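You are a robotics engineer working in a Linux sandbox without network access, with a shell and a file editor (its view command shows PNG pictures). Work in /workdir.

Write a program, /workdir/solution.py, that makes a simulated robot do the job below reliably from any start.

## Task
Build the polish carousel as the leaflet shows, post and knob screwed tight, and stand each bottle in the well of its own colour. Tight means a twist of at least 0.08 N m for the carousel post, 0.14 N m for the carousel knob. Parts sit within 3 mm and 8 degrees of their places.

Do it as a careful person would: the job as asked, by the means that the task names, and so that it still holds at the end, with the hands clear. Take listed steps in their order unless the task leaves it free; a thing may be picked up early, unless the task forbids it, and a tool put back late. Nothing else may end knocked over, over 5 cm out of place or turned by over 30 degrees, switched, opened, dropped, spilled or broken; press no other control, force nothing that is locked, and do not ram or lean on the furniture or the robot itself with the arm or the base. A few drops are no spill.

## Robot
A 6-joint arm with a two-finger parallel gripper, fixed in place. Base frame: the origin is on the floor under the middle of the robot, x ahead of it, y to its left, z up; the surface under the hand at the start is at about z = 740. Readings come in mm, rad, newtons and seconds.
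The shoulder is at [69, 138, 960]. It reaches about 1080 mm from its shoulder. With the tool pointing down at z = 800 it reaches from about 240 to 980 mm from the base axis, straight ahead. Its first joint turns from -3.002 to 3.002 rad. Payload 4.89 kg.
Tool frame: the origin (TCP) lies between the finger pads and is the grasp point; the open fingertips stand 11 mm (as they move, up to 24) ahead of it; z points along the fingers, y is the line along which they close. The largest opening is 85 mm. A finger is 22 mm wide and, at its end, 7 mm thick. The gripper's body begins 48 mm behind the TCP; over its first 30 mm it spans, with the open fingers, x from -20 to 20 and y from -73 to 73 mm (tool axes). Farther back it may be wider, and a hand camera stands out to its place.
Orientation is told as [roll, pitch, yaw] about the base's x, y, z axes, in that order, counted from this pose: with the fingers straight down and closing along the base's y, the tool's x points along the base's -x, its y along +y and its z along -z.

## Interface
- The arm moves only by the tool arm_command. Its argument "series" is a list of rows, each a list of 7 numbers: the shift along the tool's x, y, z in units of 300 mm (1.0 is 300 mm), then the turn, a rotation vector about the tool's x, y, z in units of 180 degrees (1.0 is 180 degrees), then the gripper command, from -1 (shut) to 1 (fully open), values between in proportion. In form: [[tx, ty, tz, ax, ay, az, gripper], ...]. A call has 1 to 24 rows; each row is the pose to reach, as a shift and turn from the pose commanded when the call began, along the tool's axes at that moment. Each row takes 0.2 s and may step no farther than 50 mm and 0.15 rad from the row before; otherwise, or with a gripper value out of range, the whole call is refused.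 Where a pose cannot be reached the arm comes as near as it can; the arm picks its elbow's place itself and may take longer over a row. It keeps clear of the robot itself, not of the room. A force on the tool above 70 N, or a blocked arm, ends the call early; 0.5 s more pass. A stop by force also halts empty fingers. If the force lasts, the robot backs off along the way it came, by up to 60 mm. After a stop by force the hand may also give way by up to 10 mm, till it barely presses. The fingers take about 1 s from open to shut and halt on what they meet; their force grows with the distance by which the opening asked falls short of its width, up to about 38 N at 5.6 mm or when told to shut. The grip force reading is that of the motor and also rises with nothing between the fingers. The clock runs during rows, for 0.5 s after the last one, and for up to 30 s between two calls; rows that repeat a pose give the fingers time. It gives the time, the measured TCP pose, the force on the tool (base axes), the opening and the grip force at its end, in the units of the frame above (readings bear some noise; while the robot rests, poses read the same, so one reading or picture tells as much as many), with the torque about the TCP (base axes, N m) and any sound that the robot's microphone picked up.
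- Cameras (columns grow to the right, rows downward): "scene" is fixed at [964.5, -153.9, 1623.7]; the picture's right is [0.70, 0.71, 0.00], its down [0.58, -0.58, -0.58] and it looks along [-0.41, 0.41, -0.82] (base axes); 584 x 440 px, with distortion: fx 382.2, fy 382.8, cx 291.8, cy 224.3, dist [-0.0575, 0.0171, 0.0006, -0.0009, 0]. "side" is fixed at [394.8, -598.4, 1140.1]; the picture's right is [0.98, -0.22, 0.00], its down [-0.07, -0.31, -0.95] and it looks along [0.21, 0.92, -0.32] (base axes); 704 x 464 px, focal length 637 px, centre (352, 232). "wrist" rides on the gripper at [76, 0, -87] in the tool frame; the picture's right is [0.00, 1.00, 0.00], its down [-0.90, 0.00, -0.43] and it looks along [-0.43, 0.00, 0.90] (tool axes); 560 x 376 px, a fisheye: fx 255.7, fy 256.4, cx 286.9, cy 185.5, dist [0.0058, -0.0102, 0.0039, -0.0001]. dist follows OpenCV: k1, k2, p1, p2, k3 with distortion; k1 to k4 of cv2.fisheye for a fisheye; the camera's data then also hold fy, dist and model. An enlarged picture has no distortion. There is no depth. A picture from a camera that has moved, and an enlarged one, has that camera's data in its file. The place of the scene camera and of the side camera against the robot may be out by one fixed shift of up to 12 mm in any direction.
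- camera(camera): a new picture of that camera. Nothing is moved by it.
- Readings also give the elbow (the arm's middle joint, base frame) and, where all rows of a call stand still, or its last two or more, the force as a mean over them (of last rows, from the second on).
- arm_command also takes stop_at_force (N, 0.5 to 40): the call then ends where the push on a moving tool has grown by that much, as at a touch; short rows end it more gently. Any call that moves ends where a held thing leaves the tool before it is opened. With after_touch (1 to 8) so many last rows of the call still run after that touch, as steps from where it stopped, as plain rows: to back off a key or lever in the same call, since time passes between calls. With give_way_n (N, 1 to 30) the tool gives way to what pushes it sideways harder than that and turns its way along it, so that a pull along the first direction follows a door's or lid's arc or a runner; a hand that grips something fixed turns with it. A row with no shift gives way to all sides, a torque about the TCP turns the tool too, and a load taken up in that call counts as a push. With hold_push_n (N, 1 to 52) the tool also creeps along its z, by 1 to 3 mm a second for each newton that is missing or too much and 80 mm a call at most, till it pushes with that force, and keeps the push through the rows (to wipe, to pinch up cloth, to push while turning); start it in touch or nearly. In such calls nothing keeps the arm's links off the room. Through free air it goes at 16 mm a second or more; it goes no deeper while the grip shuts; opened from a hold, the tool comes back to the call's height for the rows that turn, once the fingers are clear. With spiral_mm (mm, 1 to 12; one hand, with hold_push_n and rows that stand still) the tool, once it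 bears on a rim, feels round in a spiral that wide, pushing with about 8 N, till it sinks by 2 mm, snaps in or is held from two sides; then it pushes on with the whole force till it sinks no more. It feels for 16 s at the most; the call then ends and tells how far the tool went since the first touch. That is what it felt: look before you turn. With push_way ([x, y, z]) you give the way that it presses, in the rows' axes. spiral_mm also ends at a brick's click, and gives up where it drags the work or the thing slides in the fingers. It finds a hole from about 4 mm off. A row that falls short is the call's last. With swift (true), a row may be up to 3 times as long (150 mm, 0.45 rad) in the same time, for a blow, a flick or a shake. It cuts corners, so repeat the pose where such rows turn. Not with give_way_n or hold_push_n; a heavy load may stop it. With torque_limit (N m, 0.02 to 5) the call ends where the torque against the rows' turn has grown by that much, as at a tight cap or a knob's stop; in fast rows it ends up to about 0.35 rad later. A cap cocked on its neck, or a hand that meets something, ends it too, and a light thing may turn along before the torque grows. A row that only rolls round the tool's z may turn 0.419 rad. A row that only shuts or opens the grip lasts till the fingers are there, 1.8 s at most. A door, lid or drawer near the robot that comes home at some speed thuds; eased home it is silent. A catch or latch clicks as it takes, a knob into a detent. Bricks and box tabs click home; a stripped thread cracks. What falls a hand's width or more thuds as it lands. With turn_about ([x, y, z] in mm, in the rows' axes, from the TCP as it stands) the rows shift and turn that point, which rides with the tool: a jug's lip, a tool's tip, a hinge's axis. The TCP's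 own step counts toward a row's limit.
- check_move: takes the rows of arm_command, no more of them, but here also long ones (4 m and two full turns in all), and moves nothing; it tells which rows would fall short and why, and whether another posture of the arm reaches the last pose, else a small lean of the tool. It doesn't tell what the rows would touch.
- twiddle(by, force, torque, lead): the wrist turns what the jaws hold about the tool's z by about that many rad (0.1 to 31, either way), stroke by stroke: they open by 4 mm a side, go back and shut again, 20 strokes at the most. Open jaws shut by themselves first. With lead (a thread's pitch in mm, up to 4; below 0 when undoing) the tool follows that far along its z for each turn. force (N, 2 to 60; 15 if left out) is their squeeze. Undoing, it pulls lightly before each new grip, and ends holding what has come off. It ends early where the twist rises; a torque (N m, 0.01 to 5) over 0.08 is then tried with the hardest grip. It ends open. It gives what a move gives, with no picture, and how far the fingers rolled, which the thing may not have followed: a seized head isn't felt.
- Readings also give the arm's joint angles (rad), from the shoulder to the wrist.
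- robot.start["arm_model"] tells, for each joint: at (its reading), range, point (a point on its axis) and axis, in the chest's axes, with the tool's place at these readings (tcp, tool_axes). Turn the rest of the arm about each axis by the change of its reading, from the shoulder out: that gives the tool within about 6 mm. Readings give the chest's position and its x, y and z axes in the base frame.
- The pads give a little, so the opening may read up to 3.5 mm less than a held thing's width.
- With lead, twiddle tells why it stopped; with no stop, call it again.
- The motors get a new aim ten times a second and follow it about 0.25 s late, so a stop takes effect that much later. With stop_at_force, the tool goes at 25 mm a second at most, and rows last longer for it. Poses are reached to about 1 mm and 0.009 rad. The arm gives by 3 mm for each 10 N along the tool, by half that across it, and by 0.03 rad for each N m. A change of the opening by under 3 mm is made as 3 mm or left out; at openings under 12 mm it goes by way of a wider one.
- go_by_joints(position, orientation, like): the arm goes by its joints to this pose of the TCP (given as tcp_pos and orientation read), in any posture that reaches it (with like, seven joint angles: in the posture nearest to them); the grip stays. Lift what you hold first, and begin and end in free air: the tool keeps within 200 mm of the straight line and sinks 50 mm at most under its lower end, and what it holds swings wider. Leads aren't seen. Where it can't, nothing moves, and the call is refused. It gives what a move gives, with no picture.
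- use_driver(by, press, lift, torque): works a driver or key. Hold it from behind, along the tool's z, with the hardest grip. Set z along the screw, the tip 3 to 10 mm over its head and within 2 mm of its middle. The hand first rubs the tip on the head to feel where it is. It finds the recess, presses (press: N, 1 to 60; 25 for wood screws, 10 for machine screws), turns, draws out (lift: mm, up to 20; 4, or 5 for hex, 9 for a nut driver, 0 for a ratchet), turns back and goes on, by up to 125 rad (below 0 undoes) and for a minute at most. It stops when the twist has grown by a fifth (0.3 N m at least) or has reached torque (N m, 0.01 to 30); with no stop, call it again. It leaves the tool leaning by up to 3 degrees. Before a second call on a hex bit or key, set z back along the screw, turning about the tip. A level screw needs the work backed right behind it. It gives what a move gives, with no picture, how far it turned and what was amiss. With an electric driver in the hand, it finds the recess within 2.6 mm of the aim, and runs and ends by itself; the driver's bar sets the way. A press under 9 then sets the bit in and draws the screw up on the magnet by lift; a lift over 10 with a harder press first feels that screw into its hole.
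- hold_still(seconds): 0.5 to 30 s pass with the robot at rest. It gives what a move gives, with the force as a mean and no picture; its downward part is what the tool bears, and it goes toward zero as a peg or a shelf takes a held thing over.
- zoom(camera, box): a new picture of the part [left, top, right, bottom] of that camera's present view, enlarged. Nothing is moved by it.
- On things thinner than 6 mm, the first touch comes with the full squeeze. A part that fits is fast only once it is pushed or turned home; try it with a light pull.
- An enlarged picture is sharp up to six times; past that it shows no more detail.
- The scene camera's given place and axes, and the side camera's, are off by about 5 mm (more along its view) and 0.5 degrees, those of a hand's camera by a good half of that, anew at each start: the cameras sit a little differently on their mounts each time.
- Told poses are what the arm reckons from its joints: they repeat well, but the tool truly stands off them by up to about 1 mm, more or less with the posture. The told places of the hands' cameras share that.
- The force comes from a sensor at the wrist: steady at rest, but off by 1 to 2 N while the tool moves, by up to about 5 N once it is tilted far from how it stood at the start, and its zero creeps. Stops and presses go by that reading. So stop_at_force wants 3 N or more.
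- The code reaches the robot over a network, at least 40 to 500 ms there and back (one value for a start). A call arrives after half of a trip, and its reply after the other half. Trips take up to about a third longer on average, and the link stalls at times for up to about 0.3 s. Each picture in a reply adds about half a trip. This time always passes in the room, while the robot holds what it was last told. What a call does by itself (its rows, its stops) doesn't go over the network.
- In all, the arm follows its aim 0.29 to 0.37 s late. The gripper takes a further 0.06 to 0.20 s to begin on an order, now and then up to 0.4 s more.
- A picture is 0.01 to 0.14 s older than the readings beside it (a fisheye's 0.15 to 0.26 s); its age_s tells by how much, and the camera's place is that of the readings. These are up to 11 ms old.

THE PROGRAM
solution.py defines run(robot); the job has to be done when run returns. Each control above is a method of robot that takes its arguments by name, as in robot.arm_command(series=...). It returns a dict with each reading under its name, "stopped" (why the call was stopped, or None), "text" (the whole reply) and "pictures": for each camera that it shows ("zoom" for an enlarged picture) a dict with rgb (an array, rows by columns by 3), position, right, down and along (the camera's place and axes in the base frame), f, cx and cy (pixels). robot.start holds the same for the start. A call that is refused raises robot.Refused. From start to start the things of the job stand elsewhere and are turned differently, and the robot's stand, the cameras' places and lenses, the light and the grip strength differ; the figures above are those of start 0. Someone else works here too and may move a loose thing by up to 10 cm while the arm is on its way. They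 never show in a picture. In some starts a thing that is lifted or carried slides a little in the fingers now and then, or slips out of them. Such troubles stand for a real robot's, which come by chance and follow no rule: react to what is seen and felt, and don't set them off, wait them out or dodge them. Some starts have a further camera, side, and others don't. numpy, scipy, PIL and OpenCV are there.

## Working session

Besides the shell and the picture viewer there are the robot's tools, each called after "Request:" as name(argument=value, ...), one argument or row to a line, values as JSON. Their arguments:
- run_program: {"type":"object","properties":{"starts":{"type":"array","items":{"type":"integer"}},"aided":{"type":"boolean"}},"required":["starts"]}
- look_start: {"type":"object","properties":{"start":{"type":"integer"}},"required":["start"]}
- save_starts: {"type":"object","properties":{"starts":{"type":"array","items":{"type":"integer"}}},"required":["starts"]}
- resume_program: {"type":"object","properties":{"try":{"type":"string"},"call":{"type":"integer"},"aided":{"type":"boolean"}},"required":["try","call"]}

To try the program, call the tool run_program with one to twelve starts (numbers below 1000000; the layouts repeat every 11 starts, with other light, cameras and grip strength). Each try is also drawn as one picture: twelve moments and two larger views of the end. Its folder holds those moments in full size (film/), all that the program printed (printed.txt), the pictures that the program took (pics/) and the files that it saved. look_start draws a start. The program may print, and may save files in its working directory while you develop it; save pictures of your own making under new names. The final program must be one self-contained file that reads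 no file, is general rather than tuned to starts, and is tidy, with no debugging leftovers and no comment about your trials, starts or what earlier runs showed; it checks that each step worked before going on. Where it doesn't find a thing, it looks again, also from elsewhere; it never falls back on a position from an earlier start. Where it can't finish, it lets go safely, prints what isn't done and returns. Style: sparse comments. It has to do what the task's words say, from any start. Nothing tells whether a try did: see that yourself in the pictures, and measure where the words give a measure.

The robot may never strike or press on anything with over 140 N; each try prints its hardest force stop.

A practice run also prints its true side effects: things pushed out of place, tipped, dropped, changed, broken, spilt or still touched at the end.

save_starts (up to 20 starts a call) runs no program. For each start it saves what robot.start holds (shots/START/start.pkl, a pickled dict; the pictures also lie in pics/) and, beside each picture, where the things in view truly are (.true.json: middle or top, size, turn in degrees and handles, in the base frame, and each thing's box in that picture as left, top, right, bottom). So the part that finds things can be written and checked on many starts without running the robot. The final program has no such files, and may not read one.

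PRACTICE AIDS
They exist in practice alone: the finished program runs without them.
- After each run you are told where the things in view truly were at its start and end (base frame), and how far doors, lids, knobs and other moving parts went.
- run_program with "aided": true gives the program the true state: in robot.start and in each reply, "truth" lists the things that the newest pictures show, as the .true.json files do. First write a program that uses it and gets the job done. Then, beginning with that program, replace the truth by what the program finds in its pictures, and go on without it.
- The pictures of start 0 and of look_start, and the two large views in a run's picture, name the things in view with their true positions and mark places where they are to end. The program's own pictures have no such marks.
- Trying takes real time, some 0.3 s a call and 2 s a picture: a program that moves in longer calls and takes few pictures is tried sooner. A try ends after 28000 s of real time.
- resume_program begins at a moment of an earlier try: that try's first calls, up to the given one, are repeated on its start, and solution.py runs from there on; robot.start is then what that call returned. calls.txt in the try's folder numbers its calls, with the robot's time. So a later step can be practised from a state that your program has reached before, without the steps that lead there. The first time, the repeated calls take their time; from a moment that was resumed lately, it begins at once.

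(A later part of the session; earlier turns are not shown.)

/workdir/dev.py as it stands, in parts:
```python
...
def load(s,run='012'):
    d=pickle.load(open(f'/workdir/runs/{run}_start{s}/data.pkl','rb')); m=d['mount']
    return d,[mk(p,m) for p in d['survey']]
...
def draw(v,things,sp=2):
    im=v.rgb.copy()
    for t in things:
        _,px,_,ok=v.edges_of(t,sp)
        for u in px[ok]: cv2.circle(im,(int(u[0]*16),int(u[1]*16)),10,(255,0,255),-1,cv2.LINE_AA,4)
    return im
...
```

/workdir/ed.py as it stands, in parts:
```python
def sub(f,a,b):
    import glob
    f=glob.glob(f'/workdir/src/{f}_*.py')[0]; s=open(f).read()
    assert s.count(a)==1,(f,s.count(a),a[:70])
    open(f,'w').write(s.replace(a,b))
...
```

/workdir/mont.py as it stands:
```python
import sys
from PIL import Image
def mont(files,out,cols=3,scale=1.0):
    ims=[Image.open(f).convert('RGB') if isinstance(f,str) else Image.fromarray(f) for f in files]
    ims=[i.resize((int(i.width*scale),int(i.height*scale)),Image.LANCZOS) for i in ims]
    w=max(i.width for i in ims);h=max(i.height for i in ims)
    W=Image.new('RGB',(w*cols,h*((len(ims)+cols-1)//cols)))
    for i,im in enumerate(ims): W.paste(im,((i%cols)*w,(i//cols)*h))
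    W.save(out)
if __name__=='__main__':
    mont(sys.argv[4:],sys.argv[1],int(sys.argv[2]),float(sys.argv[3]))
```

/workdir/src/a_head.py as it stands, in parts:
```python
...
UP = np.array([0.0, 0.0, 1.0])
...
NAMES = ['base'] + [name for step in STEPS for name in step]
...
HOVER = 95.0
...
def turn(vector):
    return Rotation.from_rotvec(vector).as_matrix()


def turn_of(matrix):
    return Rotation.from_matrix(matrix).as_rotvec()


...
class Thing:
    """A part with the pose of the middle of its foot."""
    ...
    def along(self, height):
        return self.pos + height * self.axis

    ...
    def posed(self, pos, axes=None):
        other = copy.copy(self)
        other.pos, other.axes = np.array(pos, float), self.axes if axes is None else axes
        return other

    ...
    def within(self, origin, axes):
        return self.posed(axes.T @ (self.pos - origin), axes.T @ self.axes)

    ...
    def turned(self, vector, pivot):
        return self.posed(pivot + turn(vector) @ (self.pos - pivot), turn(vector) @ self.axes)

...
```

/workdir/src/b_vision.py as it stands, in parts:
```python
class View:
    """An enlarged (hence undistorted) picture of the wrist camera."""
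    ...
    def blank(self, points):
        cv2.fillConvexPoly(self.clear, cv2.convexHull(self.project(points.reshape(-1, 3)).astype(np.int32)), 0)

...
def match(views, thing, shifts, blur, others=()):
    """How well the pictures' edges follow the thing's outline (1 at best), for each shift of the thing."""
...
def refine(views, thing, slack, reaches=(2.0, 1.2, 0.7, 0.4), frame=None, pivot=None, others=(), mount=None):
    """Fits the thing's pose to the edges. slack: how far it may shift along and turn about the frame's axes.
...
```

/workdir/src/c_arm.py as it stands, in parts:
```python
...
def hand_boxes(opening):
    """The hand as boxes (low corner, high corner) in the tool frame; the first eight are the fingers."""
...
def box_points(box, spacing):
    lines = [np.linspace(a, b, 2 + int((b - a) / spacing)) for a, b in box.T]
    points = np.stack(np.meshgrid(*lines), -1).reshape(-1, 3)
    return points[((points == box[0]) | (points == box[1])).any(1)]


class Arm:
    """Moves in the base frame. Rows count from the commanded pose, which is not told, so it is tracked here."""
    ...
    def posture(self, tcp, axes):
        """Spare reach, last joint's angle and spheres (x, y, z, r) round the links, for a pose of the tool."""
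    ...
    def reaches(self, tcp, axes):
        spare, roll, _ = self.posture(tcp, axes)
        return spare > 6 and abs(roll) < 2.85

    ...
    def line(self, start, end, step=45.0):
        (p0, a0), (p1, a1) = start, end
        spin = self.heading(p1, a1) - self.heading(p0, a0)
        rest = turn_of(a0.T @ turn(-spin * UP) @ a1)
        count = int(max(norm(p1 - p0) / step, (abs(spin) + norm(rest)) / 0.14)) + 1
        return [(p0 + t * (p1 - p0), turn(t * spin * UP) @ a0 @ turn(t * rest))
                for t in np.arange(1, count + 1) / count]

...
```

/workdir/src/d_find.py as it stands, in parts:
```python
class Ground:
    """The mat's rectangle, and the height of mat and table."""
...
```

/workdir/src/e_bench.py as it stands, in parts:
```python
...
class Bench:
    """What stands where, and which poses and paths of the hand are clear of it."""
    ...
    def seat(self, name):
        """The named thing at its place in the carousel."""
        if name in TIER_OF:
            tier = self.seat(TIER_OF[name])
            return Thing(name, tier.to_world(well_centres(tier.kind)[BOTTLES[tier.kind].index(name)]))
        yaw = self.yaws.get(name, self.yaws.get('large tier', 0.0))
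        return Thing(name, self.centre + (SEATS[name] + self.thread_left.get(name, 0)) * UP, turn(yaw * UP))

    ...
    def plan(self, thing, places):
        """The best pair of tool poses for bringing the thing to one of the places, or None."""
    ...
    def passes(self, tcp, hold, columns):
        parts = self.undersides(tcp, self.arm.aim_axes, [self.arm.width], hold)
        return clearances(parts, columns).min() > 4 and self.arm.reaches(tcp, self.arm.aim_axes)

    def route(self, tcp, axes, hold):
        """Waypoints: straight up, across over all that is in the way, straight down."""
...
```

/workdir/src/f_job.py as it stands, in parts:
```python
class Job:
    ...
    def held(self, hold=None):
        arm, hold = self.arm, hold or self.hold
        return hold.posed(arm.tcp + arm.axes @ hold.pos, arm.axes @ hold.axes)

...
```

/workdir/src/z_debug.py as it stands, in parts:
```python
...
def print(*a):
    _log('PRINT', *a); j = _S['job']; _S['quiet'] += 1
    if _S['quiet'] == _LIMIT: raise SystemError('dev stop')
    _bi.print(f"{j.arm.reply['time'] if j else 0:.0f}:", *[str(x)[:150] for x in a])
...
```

```bash
cd /workdir && sed -n 464,475p runs/027_start100/calls.txt | tr '\n' ';'; echo; sed -n 496,516p runs/027_start100/calls.txt | tr '\n' ';'; echo; sed -n 538,558p runs/027_start100/calls.txt | tr '\n' ';'; echo; sed -n 578,606p runs/027_start100/calls.txt | tr '\n' ';'; echo
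cat > t20.py <<'E'
import json,glob,sys,numpy as np
d=sys.argv[1]
calls=[l.split() for l in open(d+'/calls.txt')]
z=[c for c in calls if c[3]=='zoom']
fs=sorted(glob.glob(d+'/pics/*_zoom.json'))
print(len(z),len(fs))
E=np.array([[0,1,0],[-0.9,0,-0.43],[-0.43,0,0.9]]).T
for c,f in zip(z,fs):
    if int(sys.argv[2])<=int(c[0])<=int(sys.argv[3]):
        j=json.load(open(f)); A=np.array([j['right'],j['down'],j['along']]).T@E.T
        tcp=np.array(j['position'])-A@[76,0,-87]
        print(c[0],c[1],f[-13:-5],tcp.round(0),'z',A[:,2].round(2),'x',A[:,0].round(2))
E
python t20.py runs/027_start100 466 606
```

```text
464 1377.2 s arm_command;465 1377.7 s zoom;466 1379.9 s arm_command;467 1383.5 s arm_command;468 1383.9 s zoom;469 1386.3 s arm_command;470 1389.2 s arm_command;471 1390.7 s hold_still;472 1392.1 s hold_still;473 1394.8 s arm_command;474 1395.3 s zoom;475 1397.3 s arm_command;
496 1441.1 s zoom;497 1444.6 s arm_command;498 1445.1 s zoom;499 1448.6 s arm_command;500 1449.0 s zoom;501 1452.5 s arm_command;502 1452.9 s zoom;503 1456.4 s arm_command;504 1456.8 s zoom;505 1474.1 s arm_command;506 1477.5 s arm_command;507 1477.9 s zoom;508 1480.1 s arm_command;509 1483.8 s arm_command;510 1484.2 s zoom;511 1486.6 s arm_command;512 1489.3 s arm_command;513 1490.7 s hold_still;514 1492.1 s hold_still;515 1494.9 s arm_command;516 1495.3 s zoom;
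538 1541.8 s zoom;539 1545.3 s arm_command;540 1545.7 s zoom;541 1549.2 s arm_command;542 1549.6 s zoom;543 1553.1 s arm_command;544 1553.6 s zoom;545 1557.3 s arm_command;546 1557.7 s zoom;547 1573.2 s arm_command;548 1576.0 s arm_command;549 1576.4 s zoom;550 1578.6 s arm_command;551 1582.0 s arm_command;552 1582.5 s zoom;553 1584.9 s arm_command;554 1587.5 s arm_command;555 1589.0 s hold_still;556 1590.4 s hold_still;557 1593.1 s arm_command;558 1593.5 s zoom;
578 1635.6 s zoom;579 1639.1 s arm_command;580 1639.5 s zoom;581 1643.0 s arm_command;582 1643.5 s zoom;583 1647.0 s arm_command;584 1647.4 s zoom;585 1650.9 s arm_command;586 1651.3 s zoom;587 1654.9 s arm_command;588 1655.3 s zoom;589 1676.2 s arm_command;590 1678.7 s arm_command;591 1679.1 s zoom;592 1681.3 s arm_command;593 1684.7 s arm_command;594 1685.1 s zoom;595 1687.5 s arm_command;596 1693.9 s arm_command;597 1695.3 s arm_command;598 1695.8 s zoom;599 1696.6 s zoom;600 1698.7 s arm_command;601 1700.0 s arm_command;602 1704.4 s arm_command;603 1706.1 s arm_command;604 1708.0 s arm_command;605 1710.2 s arm_command;606 1710.7 s zoom;
202 202
468 1383.9 515_zoom [348. 880. 801.] z [-0.23  0.19 -0.95] x [-0.73  0.61  0.29]
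474 1395.3 521_zoom [347. 880. 826.] z [-0.22  0.19 -0.95] x [-0.73  0.61  0.29]
482 1413.5 529_zoom [ 447.  747. 1058.] z [-0. -0. -1.] x [-1.  0.  0.]
484 1417.3 531_zoom [ 361.  784. 1058.] z [-0. -0. -1.] x [-1.  0.  0.]
486 1421.5 533_zoom [ 512.  711. 1058.] z [-0. -0. -1.] x [-1.    0.01  0.  ]
488 1425.4 536_zoom [ 366.  638. 1058.] z [-0. -0. -1.] x [-1.    0.01  0.  ]
490 1429.3 538_zoom [ 516.  559. 1058.] z [-0. -0. -1.] x [-1.  0.  0.]
492 1433.2 540_zoom [ 366.  479. 1057.] z [-0. -0. -1.] x [-1.    0.01  0.  ]
494 1437.2 542_zoom [ 516.  398. 1058.] z [ 0. -0. -1.] x [-1.    0.01 -0.  ]
496 1441.1 544_zoom [ 367.  319. 1058.] z [-0. -0. -1.] x [-1.    0.01  0.  ]
498 1445.1 546_zoom [ 516.  239. 1058.] z [ 0. -0. -1.] x [-1.    0.01 -0.  ]
500 1449.0 548_zoom [ 367.  160. 1057.] z [ 0. -0. -1.] x [-1.    0.01 -0.  ]
502 1452.9 550_zoom [ 517.   79. 1058.] z [ 0.  0. -1.] x [-1.    0.01 -0.  ]
504 1456.8 552_zoom [ 366.    0. 1058.] z [ 0.  0. -1.] x [-1.  0. -0.]
507 1477.9 555_zoom [347. 879. 897.] z [-0.22  0.19 -0.95] x [-0.73  0.61  0.29]
510 1484.2 558_zoom [347. 880. 801.] z [-0.22  0.19 -0.95] x [-0.73  0.61  0.29]
516 1495.3 564_zoom [346. 880. 827.] z [-0.23  0.19 -0.95] x [-0.73  0.61  0.3 ]
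524 1514.4 573_zoom [ 339.  790. 1058.] z [-0.    0.01 -1.  ] x [-0.88 -0.48  0.  ]
526 1518.4 575_zoom [ 481.  727. 1058.] z [-0.  0. -1.] x [-0.88 -0.48  0.  ]
528 1522.1 577_zoom [ 368.  712. 1058.] z [-0.  0. -1.] x [-0.88 -0.48  0.  ]
530 1526.1 579_zoom [ 518.  633. 1058.] z [-0.  0. -1.] x [-0.88 -0.48  0.  ]
532 1530.0 581_zoom [ 368.  552. 1058.] z [-0.  0. -1.] x [-0.88 -0.48  0.  ]
534 1533.9 583_zoom [ 518.  473. 1058.] z [-0.  0. -1.] x [-0.88 -0.48  0.  ]
536 1537.9 585_zoom [ 369.  392. 1058.] z [-0.  0. -1.] x [-0.88 -0.48  0.  ]
538 1541.8 587_zoom [ 518.  313. 1058.] z [-0.  0. -1.] x [-0.88 -0.48  0.  ]
540 1545.7 589_zoom [ 369.  233. 1058.] z [-0.  0. -1.] x [-0.88 -0.48  0.  ]
542 1549.6 591_zoom [ 518.  154. 1058.] z [-0.  0. -1.] x [-0.88 -0.48  0.  ]
544 1553.6 593_zoom [ 369.   74. 1058.] z [-0. -0. -1.] x [-0.88 -0.48  0.  ]
546 1557.7 595_zoom [ 518.   -7. 1058.] z [-0. -0. -1.] x [-0.88 -0.48  0.  ]
549 1576.4 598_zoom [344. 878. 896.] z [-0.23  0.19 -0.95] x [-0.73  0.61  0.3 ]
552 1582.5 601_zoom [345. 879. 801.] z [-0.23  0.19 -0.95] x [-0.73  0.61  0.3 ]
558 1593.5 608_zoom [346. 878. 827.] z [-0.23  0.19 -0.95] x [-0.73  0.61  0.3 ]
566 1611.9 616_zoom [ 444.  742. 1057.] z [-0.  0. -1.] x [-0.88  0.47  0.  ]
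568 1615.7 618_zoom [ 362.  789. 1058.] z [-0.  0. -1.] x [-0.88  0.47  0.  ]
570 1619.8 620_zoom [ 510.  711. 1058.] z [-0.  0. -1.] x [-0.87  0.48  0.  ]
572 1623.8 622_zoom [ 369.  644. 1058.] z [-0.  0. -1.] x [-0.87  0.48  0.  ]
574 1627.8 624_zoom [ 518.  565. 1058.] z [-0.  0. -1.] x [-0.87  0.48  0.  ]
576 1631.7 626_zoom [ 368.  484. 1058.] z [-0.  0. -1.] x [-0.87  0.48  0.  ]
578 1635.6 628_zoom [ 518.  405. 1058.] z [-0.  0. -1.] x [-0.87  0.48  0.  ]
580 1639.5 630_zoom [ 368.  325. 1058.] z [-0.  0. -1.] x [-0.87  0.48  0.  ]
582 1643.5 632_zoom [ 518.  245. 1058.] z [-0. -0. -1.] x [-0.87  0.48  0.  ]
584 1647.4 634_zoom [ 368.  166. 1058.] z [-0. -0. -1.] x [-0.87  0.48  0.  ]
586 1651.3 636_zoom [ 518.   85. 1058.] z [-0. -0. -1.] x [-0.87  0.48  0.  ]
588 1655.3 638_zoom [ 368.    6. 1058.] z [-0. -0. -1.] x [-0.87  0.48  0.  ]
591 1679.1 642_zoom [344. 879. 895.] z [-0.23  0.19 -0.95] x [-0.73  0.62  0.29]
594 1685.1 645_zoom [345. 879. 802.] z [-0.23  0.19 -0.95] x [-0.73  0.62  0.29]
598 1695.8 649_zoom [550. 464. 948.] z [-0.23 -0.19 -0.95] x [-0.73 -0.61  0.3 ]
599 1696.6 650_zoom [551. 464. 948.] z [-0.23 -0.19 -0.95] x [-0.73 -0.61  0.3 ]
606 1710.7 657_zoom [550. 464. 981.] z [-0.23 -0.19 -0.95] x [-0.73 -0.61  0.3 ]
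```

Request:
save_starts(
  starts=[100],
)

```text
shots/100: start.pkl, pics/000_scene.true.json, pics/000_wrist.true.json, pics/000_side.true.json
```

```bash
cd /workdir && cat dev.py | head -60; cat build.sh; cat ed.py; ls src
```

```text
import pickle,json,numpy as np,cv2,time,glob
from mont import mont
np.set_printoptions(suppress=True,linewidth=200)
exec(''.join(open(f).read() for f in sorted(glob.glob('/workdir/src/[a-w]_*.py'))))
def mk(p,mount):
    v=View(p,mount); v.clear=p['clear']; return v
def load(s,run='012'):
    d=pickle.load(open(f'/workdir/runs/{run}_start{s}/data.pkl','rb')); m=d['mount']
    return d,[mk(p,m) for p in d['survey']]
def truth(s):
    T={}
    for f in glob.glob(f'/workdir/shots/{s%11}/pics/*.true.json'):
        for t in json.load(open(f))['things']: T[t['name'].replace(' lacquer','')]=t
    return T
def draw(v,things,sp=2):
    im=v.rgb.copy()
    for t in things:
        _,px,_,ok=v.edges_of(t,sp)
        for u in px[ok]: cv2.circle(im,(int(u[0]*16),int(u[1]*16)),10,(255,0,255),-1,cv2.LINE_AA,4)
    return im
def stream(f):
    with open(f,'rb') as h:
        while True:
            try: yield pickle.load(h)
            except Exception: return
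def rundir(key): return sorted(glob.glob(f'/workdir/runs/*_start{key}' if str(key).isdigit() else f'/workdir/runs/{key}'))[-1]
def views_of(key,ids=None):
    out={}
    for p in stream(rundir(key)+'/views.pkl'):
        if ids is None or p['id'] in ids:
            p['rgb']=cv2.imdecode(p['jpg'],1); p['clear']=cv2.imdecode(p['clear'],0); v=mk(p,p['mount']); v.tcp=p['tcp']; v.tool=p['axes']; v.id=p['id']; out[p['id']]=v
    return out
def fits_of(key): return list(stream(rundir(key)+'/fits.pkl'))
def show(key,ids,cols=3,scale=.8,out='/workdir/pics/v.png',fits=True):
    V=views_of(key,ids); F=fits_of(key)
    mont([draw(V[i],[Thing(f[1],f[5],f[6]) for f in F if i in f[2] and fits][-2:],1.5) for i in ids if i in V],out,cols,scale)
def crops(key,n,p,count=2,half=130,size=390):
    V=list(views_of(key,range(n,n+12)).values()); p=np.array(p,float); out=[]
    for v in sorted(V,key=lambda v:norm(v.project(p)-280))[:count]:
        c=v.project(p).astype(int)+300; im=cv2.copyMakeBorder(v.rgb,300,300,300,300,0)[c[1]-half:c[1]+half,c[0]-half:c[0]+half]; out.append(cv2.resize(im,(size,size),interpolation=cv2.INTER_CUBIC))
    return out
#!/bin/bash
# ./build.sh        development build (with logging hooks);  ./build.sh final   the plain program
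cd /workdir
if [ "$1" = final ]; then cat src/[a-f]_*.py > solution.py; else cat src/[a-f]_*.py src/z_debug.py > solution.py; fi
python -m py_compile solution.py && wc -l solution.py
def sub(f,a,b):
    import glob
    f=glob.glob(f'/workdir/src/{f}_*.py')[0]; s=open(f).read()
    assert s.count(a)==1,(f,s.count(a),a[:70])
    open(f,'w').write(s.replace(a,b))
def between(f,a,z,b):
    import glob
    f=glob.glob(f'/workdir/src/{f}_*.py')[0]; s=open(f).read()
    assert s.count(a)==1,(f,s.count(a),a[:70])
    i=s.index(a); j=s.index(z,i+1) if z else len(s)
    open(f,'w').write(s[:i]+b+s[j:])
a_head.py
b_vision.py
c_arm.py
d_find.py
e_bench.py
f_job.py
x_collect.py
y_drop.txt
z_debug.py
```

```bash
cd /workdir && cat > t21.py <<'E'
from dev import *
from PIL import Image
class R: start=pickle.load(open('shots/100/start.pkl','rb'))
arm=Arm(R)
def pic(f):
    j=json.load(open(f)); j['rgb']=np.array(Image.open(f[:-4]+'png').convert('RGB')); return View(j,np.zeros(6))
fs=sorted(glob.glob('runs/027_start100/pics/*_zoom.json'))
V=[pic(f) for f in fs if 529<=int(f[-13:-10])<=552]
g=Ground(V,746); print(g.centre,g.half)
b=Bench(arm,g); b.centre=np.array([515,440,746.]); b.placed=[n for n in NAMES if n!='grey']; b.thread_left={}; b.yaws={'large tier':np.pi}
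t=Thing('grey',[345,881,740]); b.loose['grey']=t
p=b.plan(t,[b.seat('grey')]); print(p)
arm.aim,arm.aim_axes=p.take; arm.width=16; del b.loose['grey']
hold=t.within(*p.take)
way=b.route(p.put[0]+32*UP,p.put[1],hold)
poses=[(arm.aim,arm.aim_axes)]
for w in way: poses+=arm.line(poses[-1],w)
for i,(q,a) in enumerate(poses): print(i,q.round(),np.round(arm.posture(q,a)[:2],2))
E
python t21.py
```

```text
[452.05833333 444.63333333 746.        ] [168. 366.]
Plan(cost=np.float64(288.55404577108396), take=(array([347.49019773, 878.910476  , 803.50870138]), array([[-0.73183021,  0.64278761, -0.22638161],
       [ 0.61407846,  0.76604444,  0.18995673],
       [ 0.29552021,  0.        , -0.95533649]])), put=(array([549.64862326, 465.45398778, 917.50870138]), array([[-0.73183021, -0.64278761, -0.22638161],
       [-0.61407846,  0.76604444, -0.18995673],
       [ 0.29552021,  0.        , -0.95533649]])))
0 [347. 879. 804.] [23.36  1.74]
1 [347. 879. 815.] [22.31  1.74]
2 [379. 879. 815.] [9.54 1.71]
3 [379. 879. 815.] [9.54 1.71]
4 [379. 879. 845.] [5.9  1.71]
5 [379. 879. 875.] [1.15 1.71]
6 [379. 879. 906.] [-4.71  1.71]
7 [379. 879. 906.] [-4.71  1.71]
8 [387. 858. 911.] [6.35 1.63]
9 [394. 836. 916.] [16.91  1.55]
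10 [406. 815. 926.] [18.68  1.41]
11 [419. 783. 936.] [28.35  1.27]
12 [432. 752. 946.] [36.92  1.12]
13 [445. 720. 956.] [44.57  0.98]
14 [458. 688. 967.] [51.52  0.84]
15 [471. 656. 977.] [57.95  0.7 ]
16 [484. 624. 987.] [64.04  0.56]
17 [497. 593. 997.] [69.94  0.42]
18 [ 510.  561. 1007.] [75.79  0.29]
19 [ 523.  529. 1017.] [81.67  0.15]
20 [ 537.  497. 1028.] [87.66  0.02]
21 [ 550.  465. 1028.] [98.49 -0.12]
22 [ 550.  465. 1028.] [98.49 -0.12]
23 [550. 465. 989.] [115.44  -0.12]
24 [550. 465. 950.] [130.59  -0.12]
```

```bash
cd /workdir && python - <<'E'
from ed import *
sub('e',"self.arm.reaches(tcp, self.arm.aim_axes)","self.arm.reaches(tcp + HOVER * UP, self.arm.aim_axes)")
E
python t21.py | tail -28 | head -14; grep -n "hold_still\|twiddle" runs/027_start106/calls.txt | cut -d: -f2
```

```text
       [ 0.61407846,  0.76604444,  0.18995673],
       [ 0.29552021,  0.        , -0.95533649]])), put=(array([549.64862326, 465.45398778, 917.50870138]), array([[-0.73183021, -0.64278761, -0.22638161],
       [-0.61407846,  0.76604444, -0.18995673],
       [ 0.29552021,  0.        , -0.95533649]])))
0 [347. 879. 804.] [23.36  1.74]
1 [347. 879. 815.] [22.31  1.74]
2 [379. 857. 815.] [29.56  1.69]
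3 [379. 857. 815.] [29.56  1.69]
4 [379. 857. 845.] [25.81  1.69]
5 [379. 857. 875.] [20.92  1.69]
6 [379. 857. 906.] [14.9   1.69]
7 [379. 857. 906.] [14.9   1.69]
8 [393. 827. 916.] [25.45  1.55]
9 [406. 797. 926.] [34.58  1.4 ]
53 186.3 s twiddle
54 187.6 s hold_still
57 225.1 s twiddle
58 226.4 s hold_still
239 580.9 s hold_still
440 1083.8 s twiddle
441 1085.1 s hold_still
444 1139.8 s twiddle
445 1141.0 s hold_still
448 1202.9 s twiddle
449 1204.2 s hold_still
549 1420.4 s hold_still
```

```bash
cd /workdir && python t20.py runs/027_start106 170 300; sed -n 180,245p runs/027_start106/calls.txt | awk '{printf "%s %s %s; ", $1,$2,substr($4,1,3)}'
```

```text
169 169
170 469.5 198_zoom [432. 564. 809.] z [-0.  0. -1.] x [-0.64 -0.77 -0.  ]
174 479.6 203_zoom [670. 234. 865.] z [ 0.  0. -1.] x [-0.98 -0.18 -0.  ]
175 480.3 204_zoom [670. 234. 865.] z [ 0.  0. -1.] x [-0.98 -0.18 -0.  ]
183 493.4 212_zoom [671. 235. 871.] z [ 0.  0. -1.] x [-0.98 -0.18 -0.  ]
184 494.0 213_zoom [671. 235. 871.] z [ 0.  0. -1.] x [-0.98 -0.18 -0.  ]
191 505.6 221_zoom [671. 234. 871.] z [ 0.  0. -1.] x [-0.98 -0.18 -0.  ]
198 517.2 228_zoom [669. 235. 871.] z [ 0.  0. -1.] x [-0.98 -0.18 -0.  ]
199 517.9 229_zoom [669. 235. 871.] z [ 0.  0. -1.] x [-0.98 -0.18 -0.  ]
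206 529.5 236_zoom [673. 235. 871.] z [ 0.  0. -1.] x [-0.98 -0.18 -0.  ]
214 542.5 245_zoom [670. 234. 871.] z [ 0.  0. -1.] x [-0.98 -0.18 -0.  ]
215 543.1 246_zoom [670. 234. 871.] z [ 0.  0. -1.] x [-0.98 -0.18 -0.  ]
222 554.8 253_zoom [672. 236. 871.] z [ 0.  0. -1.] x [-0.98 -0.18 -0.  ]
223 555.5 254_zoom [672. 236. 871.] z [ 0.  0. -1.] x [-0.98 -0.18 -0.  ]
230 567.1 262_zoom [670. 236. 871.] z [ 0.  0. -1.] x [-0.98 -0.18 -0.  ]
231 567.8 263_zoom [670. 236. 871.] z [ 0.  0. -1.] x [-0.98 -0.18 -0.  ]
238 579.2 270_zoom [672. 233. 871.] z [ 0.  0. -1.] x [-0.98 -0.18 -0.  ]
241 587.2 273_zoom [432. 565. 847.] z [-0. -0. -1.] x [-0.87 -0.5   0.  ]
249 603.6 282_zoom [ 575.  669. 1058.] z [-0.01  0.   -1.  ] x [-1.   -0.    0.01]
251 606.8 284_zoom [ 470.  650. 1058.] z [-0. -0. -1.] x [-1. -0.  0.]
253 610.4 286_zoom [ 620.  569. 1059.] z [-0. -0. -1.] x [-1. -0.  0.]
255 614.0 288_zoom [ 469.  490. 1059.] z [-0. -0. -1.] x [-1. -0.  0.]
257 617.6 290_zoom [ 618.  410. 1058.] z [-0. -0. -1.] x [-1. -0.  0.]
259 621.2 292_zoom [ 468.  330. 1059.] z [-0. -0. -1.] x [-1. -0.  0.]
261 624.8 294_zoom [ 617.  249. 1059.] z [-0. -0. -1.] x [-1. -0.  0.]
263 628.4 297_zoom [ 468.  170. 1059.] z [-0. -0. -1.] x [-1. -0.  0.]
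265 632.0 299_zoom [ 617.   89. 1058.] z [-0. -0. -1.] x [-1. -0.  0.]
267 635.6 301_zoom [ 467.   11. 1059.] z [-0. -0. -1.] x [-1. -0.  0.]
269 639.2 303_zoom [ 617.  -71. 1059.] z [-0. -0. -1.] x [-1. -0.  0.]
271 642.9 305_zoom [ 466. -150. 1059.] z [-0. -0. -1.] x [-1. -0.  0.]
274 680.7 309_zoom [425. 561. 903.] z [-0.  0. -1.] x [-0.64 -0.76  0.  ]
277 686.6 312_zoom [425. 562. 808.] z [-0. -0. -1.] x [-0.64 -0.76  0.  ]
281 696.6 316_zoom [672. 236. 866.] z [ 0.01 -0.   -1.  ] x [-0.18 -0.98  0.  ]
282 697.3 317_zoom [672. 236. 866.] z [ 0.01 -0.   -1.  ] x [-0.18 -0.98  0.  ]
289 710.6 324_zoom [671. 236. 913.] z [ 0.01 -0.   -1.  ] x [-0.18 -0.98 -0.  ]
291 718.8 327_zoom [497. 619. 903.] z [-0. -0. -1.] x [-0.76 -0.64  0.  ]
294 724.6 330_zoom [497. 618. 808.] z [-0. -0. -1.] x [-0.76 -0.64  0.  ]
297 731.2 333_zoom [560. 344. 866.] z [-0. -0. -1.] x [-0.98 -0.18  0.  ]
298 731.9 334_zoom [560. 344. 866.] z [-0. -0. -1.] x [-0.98 -0.18  0.  ]
180 488.9 arm; 181 491.2 arm; 182 493.1 arm; 183 493.4 zoo; 184 494.0 zoo; 185 495.9 arm; 186 497.0 arm; 187 500.1 arm; 188 501.1 arm; 189 503.4 arm; 190 505.3 arm; 191 505.6 zoo; 192 507.4 arm; 193 508.5 arm; 194 511.6 arm; 195 512.8 arm; 196 515.0 arm; 197 516.9 arm; 198 517.2 zoo; 199 517.9 zoo; 200 519.9 arm; 201 521.0 arm; 202 524.1 arm; 203 525.2 arm; 204 527.3 arm; 205 529.2 arm; 206 529.5 zoo; 207 531.4 arm; 208 532.9 arm; 209 534.0 arm; 210 537.0 arm; 211 538.1 arm; 212 540.3 arm; 213 542.2 arm; 214 542.5 zoo; 215 543.1 zoo; 216 545.1 arm; 217 546.2 arm; 218 549.4 arm; 219 550.5 arm; 220 552.6 arm; 221 554.5 arm; 222 554.8 zoo; 223 555.5 zoo; 224 557.4 arm; 225 558.5 arm; 226 561.7 arm; 227 562.8 arm; 228 565.0 arm; 229 566.8 arm; 230 567.1 zoo; 231 567.8 zoo; 232 569.7 arm; 233 570.8 arm; 234 573.9 arm; 235 574.9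 arm; 236 577.0 arm; 237 578.9 arm; 238 579.2 zoo; 239 580.9 hol; 240 586.9 arm; 241 587.2 zoo; 242 589.0 arm; 243 590.3 arm; 244 594.3 arm; 245 595.8 arm; 
```

```bash
cd /workdir && python - <<'E'
from dev import *
from PIL import Image
mont([np.array(Image.open(f'runs/027_start106/pics/{i}_zoom.png').convert('RGB')) for i in (198,203,204,212,213,270,273,309,316)],'pics/v.png',3,.7)
E
```

```text
(no output)
```

View /workdir/pics/v.png

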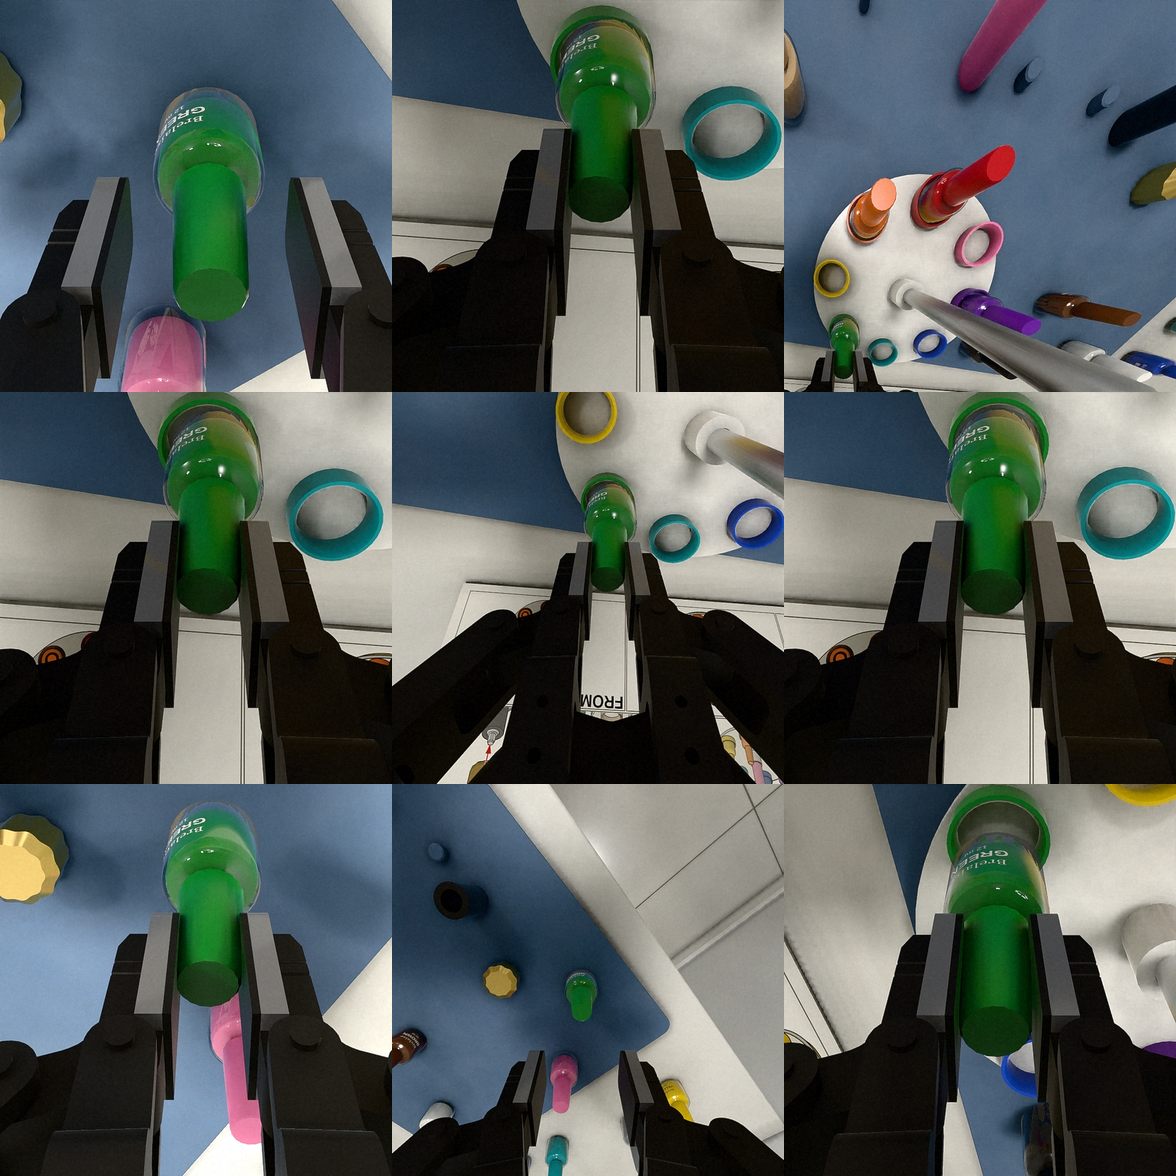

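```bash
cd /workdir && cat > t22.py <<'E'
from dev import *
from PIL import Image
class R: start=pickle.load(open('shots/100/start.pkl','rb'))
arm=Arm(R)
def pic(i,run='027_start106',width=15):
    f=f'runs/{run}/pics/{i}_zoom.json'
    j=json.load(open(f)); j['rgb']=np.array(Image.open(f[:-4]+'png').convert('RGB')); v=View(j,np.zeros(6))
    v.tool=v.told_axes@arm.eye_axes.T; v.tool=turn(turn_of(v.tool)); v.tcp=v.told_eye-v.tool@arm.eye
    for box in hand_boxes(width)[:10] + [[-0.3], [0.3]]: v.blank(box_points(box, 999) @ v.tool.T + v.tcp)
    return v
if __name__=='__main__':
  ims=[]
  for i in (316,333,203,212,270,273):
    v=pic(i); held=Thing('green',v.tcp-64*UP); pivot=v.tcp-14*UP; across=v.tool[:,1]; fx=np.cross(across,UP)
    res=[]
    sl=np.array([a*fx+b*UP+c*across for a in np.arange(-12,12.1,1.5) for b in np.arange(-12,9,1.5) for c in (-1.5,0,1.5)])
    for tip in np.arange(-.36,.37,.04):
        t=held.turned(tip*across,pivot); s=match([v],t,sl,.9)
        for k in np.argsort(-s)[:2]: res.append((s[k],t.posed(t.pos+sl[k])))
    res=[refine([v],t,[1,1,1,.02,.02,0],(1.5,1,.6,.4,.3),None,pivot) for s,t in sorted(res,key=lambda r:-r[0])[:12]]
    res.sort(key=lambda t:-t.score)
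    for t in res[:3]: print(i,round(t.score,2),'grip pt',((t.along(50)-v.tcp)@v.tool).round(1),'foot',((t.pos-v.tcp)@v.tool).round(1))
    ims.append(draw(v,res[:1]))
  mont(ims,'pics/v.png',3,.7)
E
python t22.py; cat t15.py | head -30
```

```text
316 0.7 grip pt [7.8 1.3 8. ] foot [18.   2.1 56.9]
316 0.68 grip pt [9.2 1.4 6.3] foot [17.6  2.  55.6]
316 0.68 grip pt [ 5.   1.3 12.8] foot [17.   2.1 61.3]
333 0.63 grip pt [-3.4  1.2 18.2] foot [13.9  1.7 65.1]
333 0.63 grip pt [-1.9  1.2 16.6] foot [13.8  1.7 64.1]
333 0.61 grip pt [ 3.1  1.5 12.3] foot [17.   2.3 60.3]
203 0.68 grip pt [ 7.3  1.6 18.5] foot [ 9.1  1.9 68.4]
203 0.67 grip pt [ 6.1  0.4 21.5] foot [12.2  0.7 71.1]
203 0.66 grip pt [ 9.4  1.4 16.7] foot [12.3  1.9 66.6]
212 0.64 grip pt [ 9.3 -0.1 17. ] foot [13.9  0.  66.8]
212 0.62 grip pt [ 6.6 -0.  21.6] foot [13.  -0.2 71.2]
212 0.61 grip pt [ 3.4 -0.  25.8] foot [12.1 -0.1 75.1]
270 0.71 grip pt [ 3.2  1.6 25.5] foot [10.   1.8 75.1]
270 0.7 grip pt [ 4.6  1.6 22.9] foot [10.9  1.9 72.5]
270 0.69 grip pt [ 2.7  1.6 25.6] foot [10.8  1.9 74.9]
273 0.75 grip pt [ 5.7  1.3 20.3] foot [ 8.8  2.4 70.2]
273 0.75 grip pt [ 4.3  1.2 22.8] foot [ 8.   2.5 72.7]
273 0.74 grip pt [ 2.8  1.4 24.7] foot [ 7.8  2.4 74.5]
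import re,glob,sys
for f in sorted(glob.glob('runs/%s/log.txt'%(sys.argv[1] if len(sys.argv)>1 else '0[12]*'))):
    L=open(f).read().split('\n')
    for i,l in enumerate(L):
        if 'STOPPED' in l and 'left the tool' in l:
            j=max(k for k in range(i) if ' took ' in L[k]); name=re.search(r'took (.*) width',L[j]).group(1)
            was=re.search(r'pos (\[.*?\])',L[j-1]).group(1)
            st=next((x for x in L[i:] if 'STOCK' in x),''); m=re.search(r'[;\]] '+name+r' (\[.*?\] [\d.]+( LYING)?)',st)
            print(f[5:16],name,was,'->',m and m.group(1))
```

View /workdir/pics/v.png

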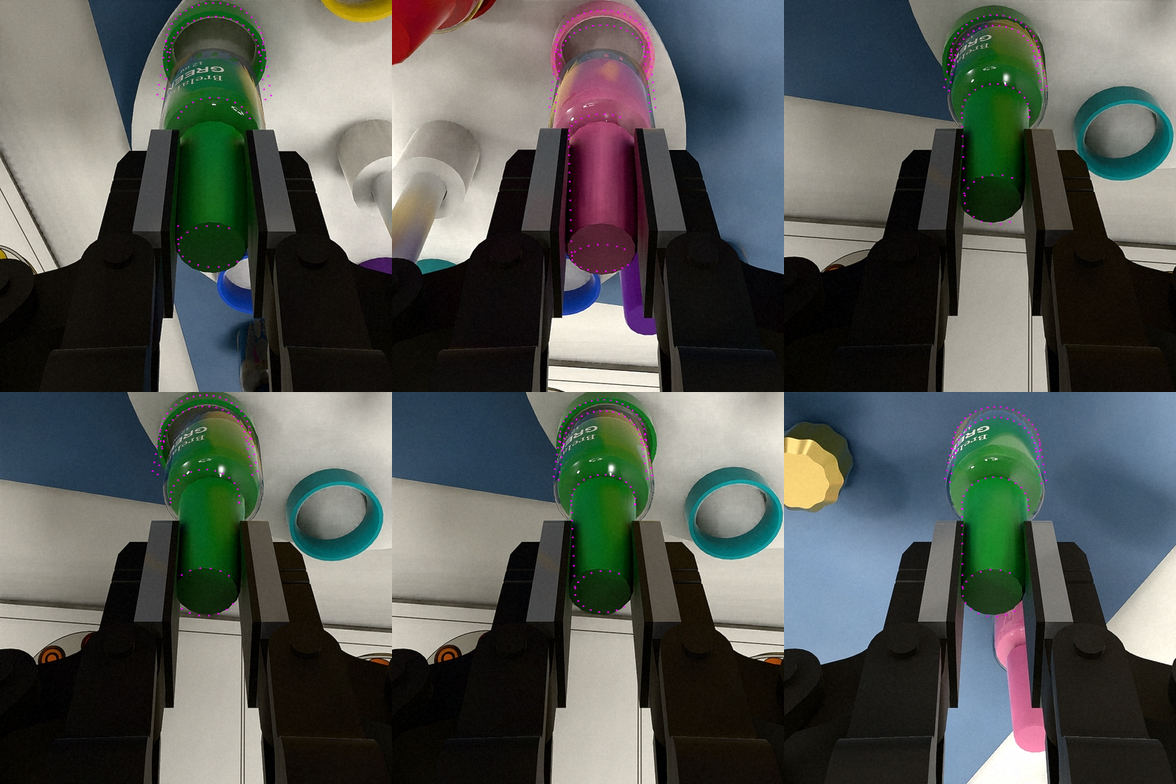

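```bash
cd /workdir && cat src/z_debug.py | head -90; grep -h -i "held\|hand" runs/024_start57/log.txt | head -8 | cut -c1-220
```

```text
# ---------------- development hooks (not part of the final program) ----------------
import pickle as _pk, time as _tm, traceback as _tb, builtins as _bi
np.set_printoptions(suppress=True, linewidth=200)
_LIMIT = 7
_LOG = open('log.txt', 'w'); _S = {'n': 0, 'job': None, 't0': _tm.time(), 'quiet': 0}
def _log(*a):
    j = _S['job']; _LOG.write(f"[{j.arm.reply['time'] if j else 0:6.0f} r{_tm.time()-_S['t0']:5.0f}] " + ' '.join(map(str, a)) + '\n'); _LOG.flush()
def print(*a):
    _log('PRINT', *a); j = _S['job']; _S['quiet'] += 1
    if _S['quiet'] == _LIMIT: raise SystemError('dev stop')
    _bi.print(f"{j.arm.reply['time'] if j else 0:.0f}:", *[str(x)[:150] for x in a])
def _wrap(cls, name, before=None, after=None):
    f = getattr(cls, name)
    def g(self, *a, **k):
        if before: before(self, *a, **k)
        r = f(self, *a, **k)
        if after: after(self, r, *a, **k)
        return r
    setattr(cls, name, g)
def _r(v, n=1): return np.round(np.asarray(v, float), n)
def _saved(self, v, *a):
    _S['n'] += 1; v.id = _S['n']
    _pk.dump(dict(jpg=cv2.imencode('.jpg', v.rgb, [1, 97])[1], position=v.told_eye, right=v.told_axes[:, 0], down=v.told_axes[:, 1], along=v.told_axes[:, 2], f=v.f, cx=v.centre[0], cy=v.centre[1], clear=cv2.imencode('.png', v.clear)[1], mount=self.mount.copy(), tcp=self.tcp, axes=self.axes, id=v.id), _VF); _VF.flush()
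_VF = open('views.pkl', 'wb'); _FF = open('fits.pkl', 'wb')
_wrap(Arm, 'look', after=_saved)
_refine = refine
def _fit(who, views, thing, r):
    _log('  fit', who, thing.name, 'v', [v.id for v in views][-2:], _r(r.score, 2), 'pos', _r(r.pos), 'moved', _r(r.pos - thing.pos), *(['axis', _r(r.axis[:2], 3)] if abs(r.axis[:2]).max() > 1e-3 else []), *(['yaw', _r(np.degrees(r.yaw))] if r.kind in BOTTLES else []))
    _pk.dump((who, thing.name, [v.id for v in views], thing.pos, thing.axes, r.pos, r.axes, r.score), _FF); _FF.flush()
def _who():
    who = _tb.extract_stack(limit=4); return who[-3].name if who[-3].name[0] != '<' else who[-4].name
def refine(views, thing, slack, *a, **k):
    r = _refine(views, thing, slack, *a, **k); who = _who()
    if who not in ('sweep', 'refit', 'fit_in_hand', 'take_stock') and not (who == 'is_seated' and len(views) > 5 and r.score < .2): _fit(who, views, thing, r)
    return r
_refit = refit
def refit(views, thing, *a, **k):
    r = _refit(views, thing, *a, **k); _fit(_who(), views, thing, r); return r
_wrap(Job, '__init__', after=lambda s, r, *a: _S.update(job=s))
_wrap(Job, 'get_bearings', after=lambda s, r: _log('bearings mat', _r(s.bench.ground.centre), _r(s.bench.ground.half), _r(s.bench.ground.mat_z), 'mount', _r(s.arm.mount * [1, 1, 1, 1e3, 1e3, 1e3])))
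_wrap(Job, 'take_stock', after=lambda s, r, v, **k: _log('STOCK v', v[0].id, 'placed', s.bench.placed, 'centre', _r(s.bench.centre), '; '.join(f"{n} {_r(t.middle, 0)} {t.score:.2f}{'' if t.upright else ' LYING'}" for n, t in s.bench.loose.items()), 'MISSING', [n for n in NAMES if n not in s.bench.placed and n not in s.bench.loose]))
def _ly(a): return f"lean {np.arccos(np.clip(-a[2, 2], -1, 1)):.2f} yaw {np.arctan2(-a[0, 1], a[1, 1]):.2f}"
_wrap(Bench, 'plan', after=lambda s, r, t, p: _log('PLAN', t.name, r and (float(_r(r[0])), _ly(r.take[1]), _ly(r.put[1]))))
_wrap(Job, 'take', after=lambda s, r, t, *a: _log('took', t.name, 'width', s.arm.width, 'hold', _r(s.hold.pos), _r(s.hold.axis, 3)))
def _held_after(s, r):
    b, h = _S['before'], s.held(); g = GRIPS[h.kind][0]
    _log('  held v', _S['n'], _r(h.score, 2), 'slid', _r(s.arm.axes.T @ (h.along(g) - b.along(g))), 'tipped', _r(s.arm.axes.T @ turn_of(h.axes @ b.axes.T), 3), 'w', s.arm.width, 'Fz', s.arm.reply['contact_force'][2])
    _pk.dump(('sight_held', h.name, [_S['n']], b.pos, b.axes, h.pos, h.axes, h.score), _FF); _FF.flush()
_wrap(Job, 'sight_held', before=lambda s: _S.update(before=s.held(s.first_hold)), after=_held_after)
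_wrap(Job, 'hover', after=lambda s, r, p, *a: _log('  hover off', _r(s.held().pos - p.pos), _r(s.held().axis - p.axis, 3)))
_wrap(Job, "lower", after=lambda s, r, p, *a, **k: _log('  lowered', _r(r), 'xy', _r(s.held().pos - p.pos)[:2], 'F', _r(s.arm.reply['contact_force']), (s.arm.reply['stopped'] or '')[:30]))
_wrap(Job, 'free_spot', after=lambda s, r, t: _log('spot for', t.name, _r(r, 0)))
_run = run
def run(robot):
    class R:
        Refused = robot.Refused; start = robot.start
        def __getattr__(s, n):
            def f(**k):
                r = getattr(robot, n)(**k)
                if n == 'twiddle': _log('  twiddle', r.get('fingers rolled'), r.get('strokes'), r['stopped'], 'tcp', _r(r['tcp_pos']), 'w', r['gripper_width'])
                elif r.get('stopped') and 'as much as was asked' not in r['stopped']: _log('  STOPPED', r['stopped'], _r(r['tcp_pos']), _r(r['contact_force']))
                for key in r:
                    if 'sound' in key or 'heard' in key: _log('  SOUND', n, r[key])
                return r
            return f
    try: _run(R())
    except SystemError:
        _bi.print('DEV STOP')
    except Exception:
        _log(_tb.format_exc()); _bi.print('CRASH', _tb.format_exc()[-400:])
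    _log('end', _S['n'], 'pictures')
[   122 r  231]   held v 22 0.8 slid [-0.3 -0.2  1.1] tipped [-0.001 -0.001  0.   ] w 14.1 Fz 0.2
[   250 r  372]   held v 30 0.73 slid [ 0.8 -0.2  0.5] tipped [-0.  0.  0.] w 27.6 Fz -1.8
[   289 r  424]   held v 35 0.74 slid [0.1 0.  0.3] tipped [ 0.001 -0.001  0.   ] w 17.1 Fz 0.4
[   320 r  462]   held v 40 0.72 slid [-0.1 -0.1  0.1] tipped [-0.001 -0.001  0.   ] w 17.1 Fz 0.3
[   347 r  495]   held v 45 0.74 slid [-0.3 -0.   1.1] tipped [ 0.     0.001 -0.   ] w 16.8 Fz 0.2
[   378 r  532]   held v 50 0.72 slid [ 0.2 -0.2  0.4] tipped [-0.001 -0.001  0.   ] w 16.8 Fz 0.0
[   408 r  566]   held v 55 0.71 slid [-0.1 -0.1 -0.1] tipped [-0.001 -0.001  0.   ] w 16.8 Fz 0.3
[   438 r  602]   held v 60 0.74 slid [ 0.1 -0.   0.3] tipped [ 0.    -0.001 -0.   ] w 16.8 Fz 0.4
```

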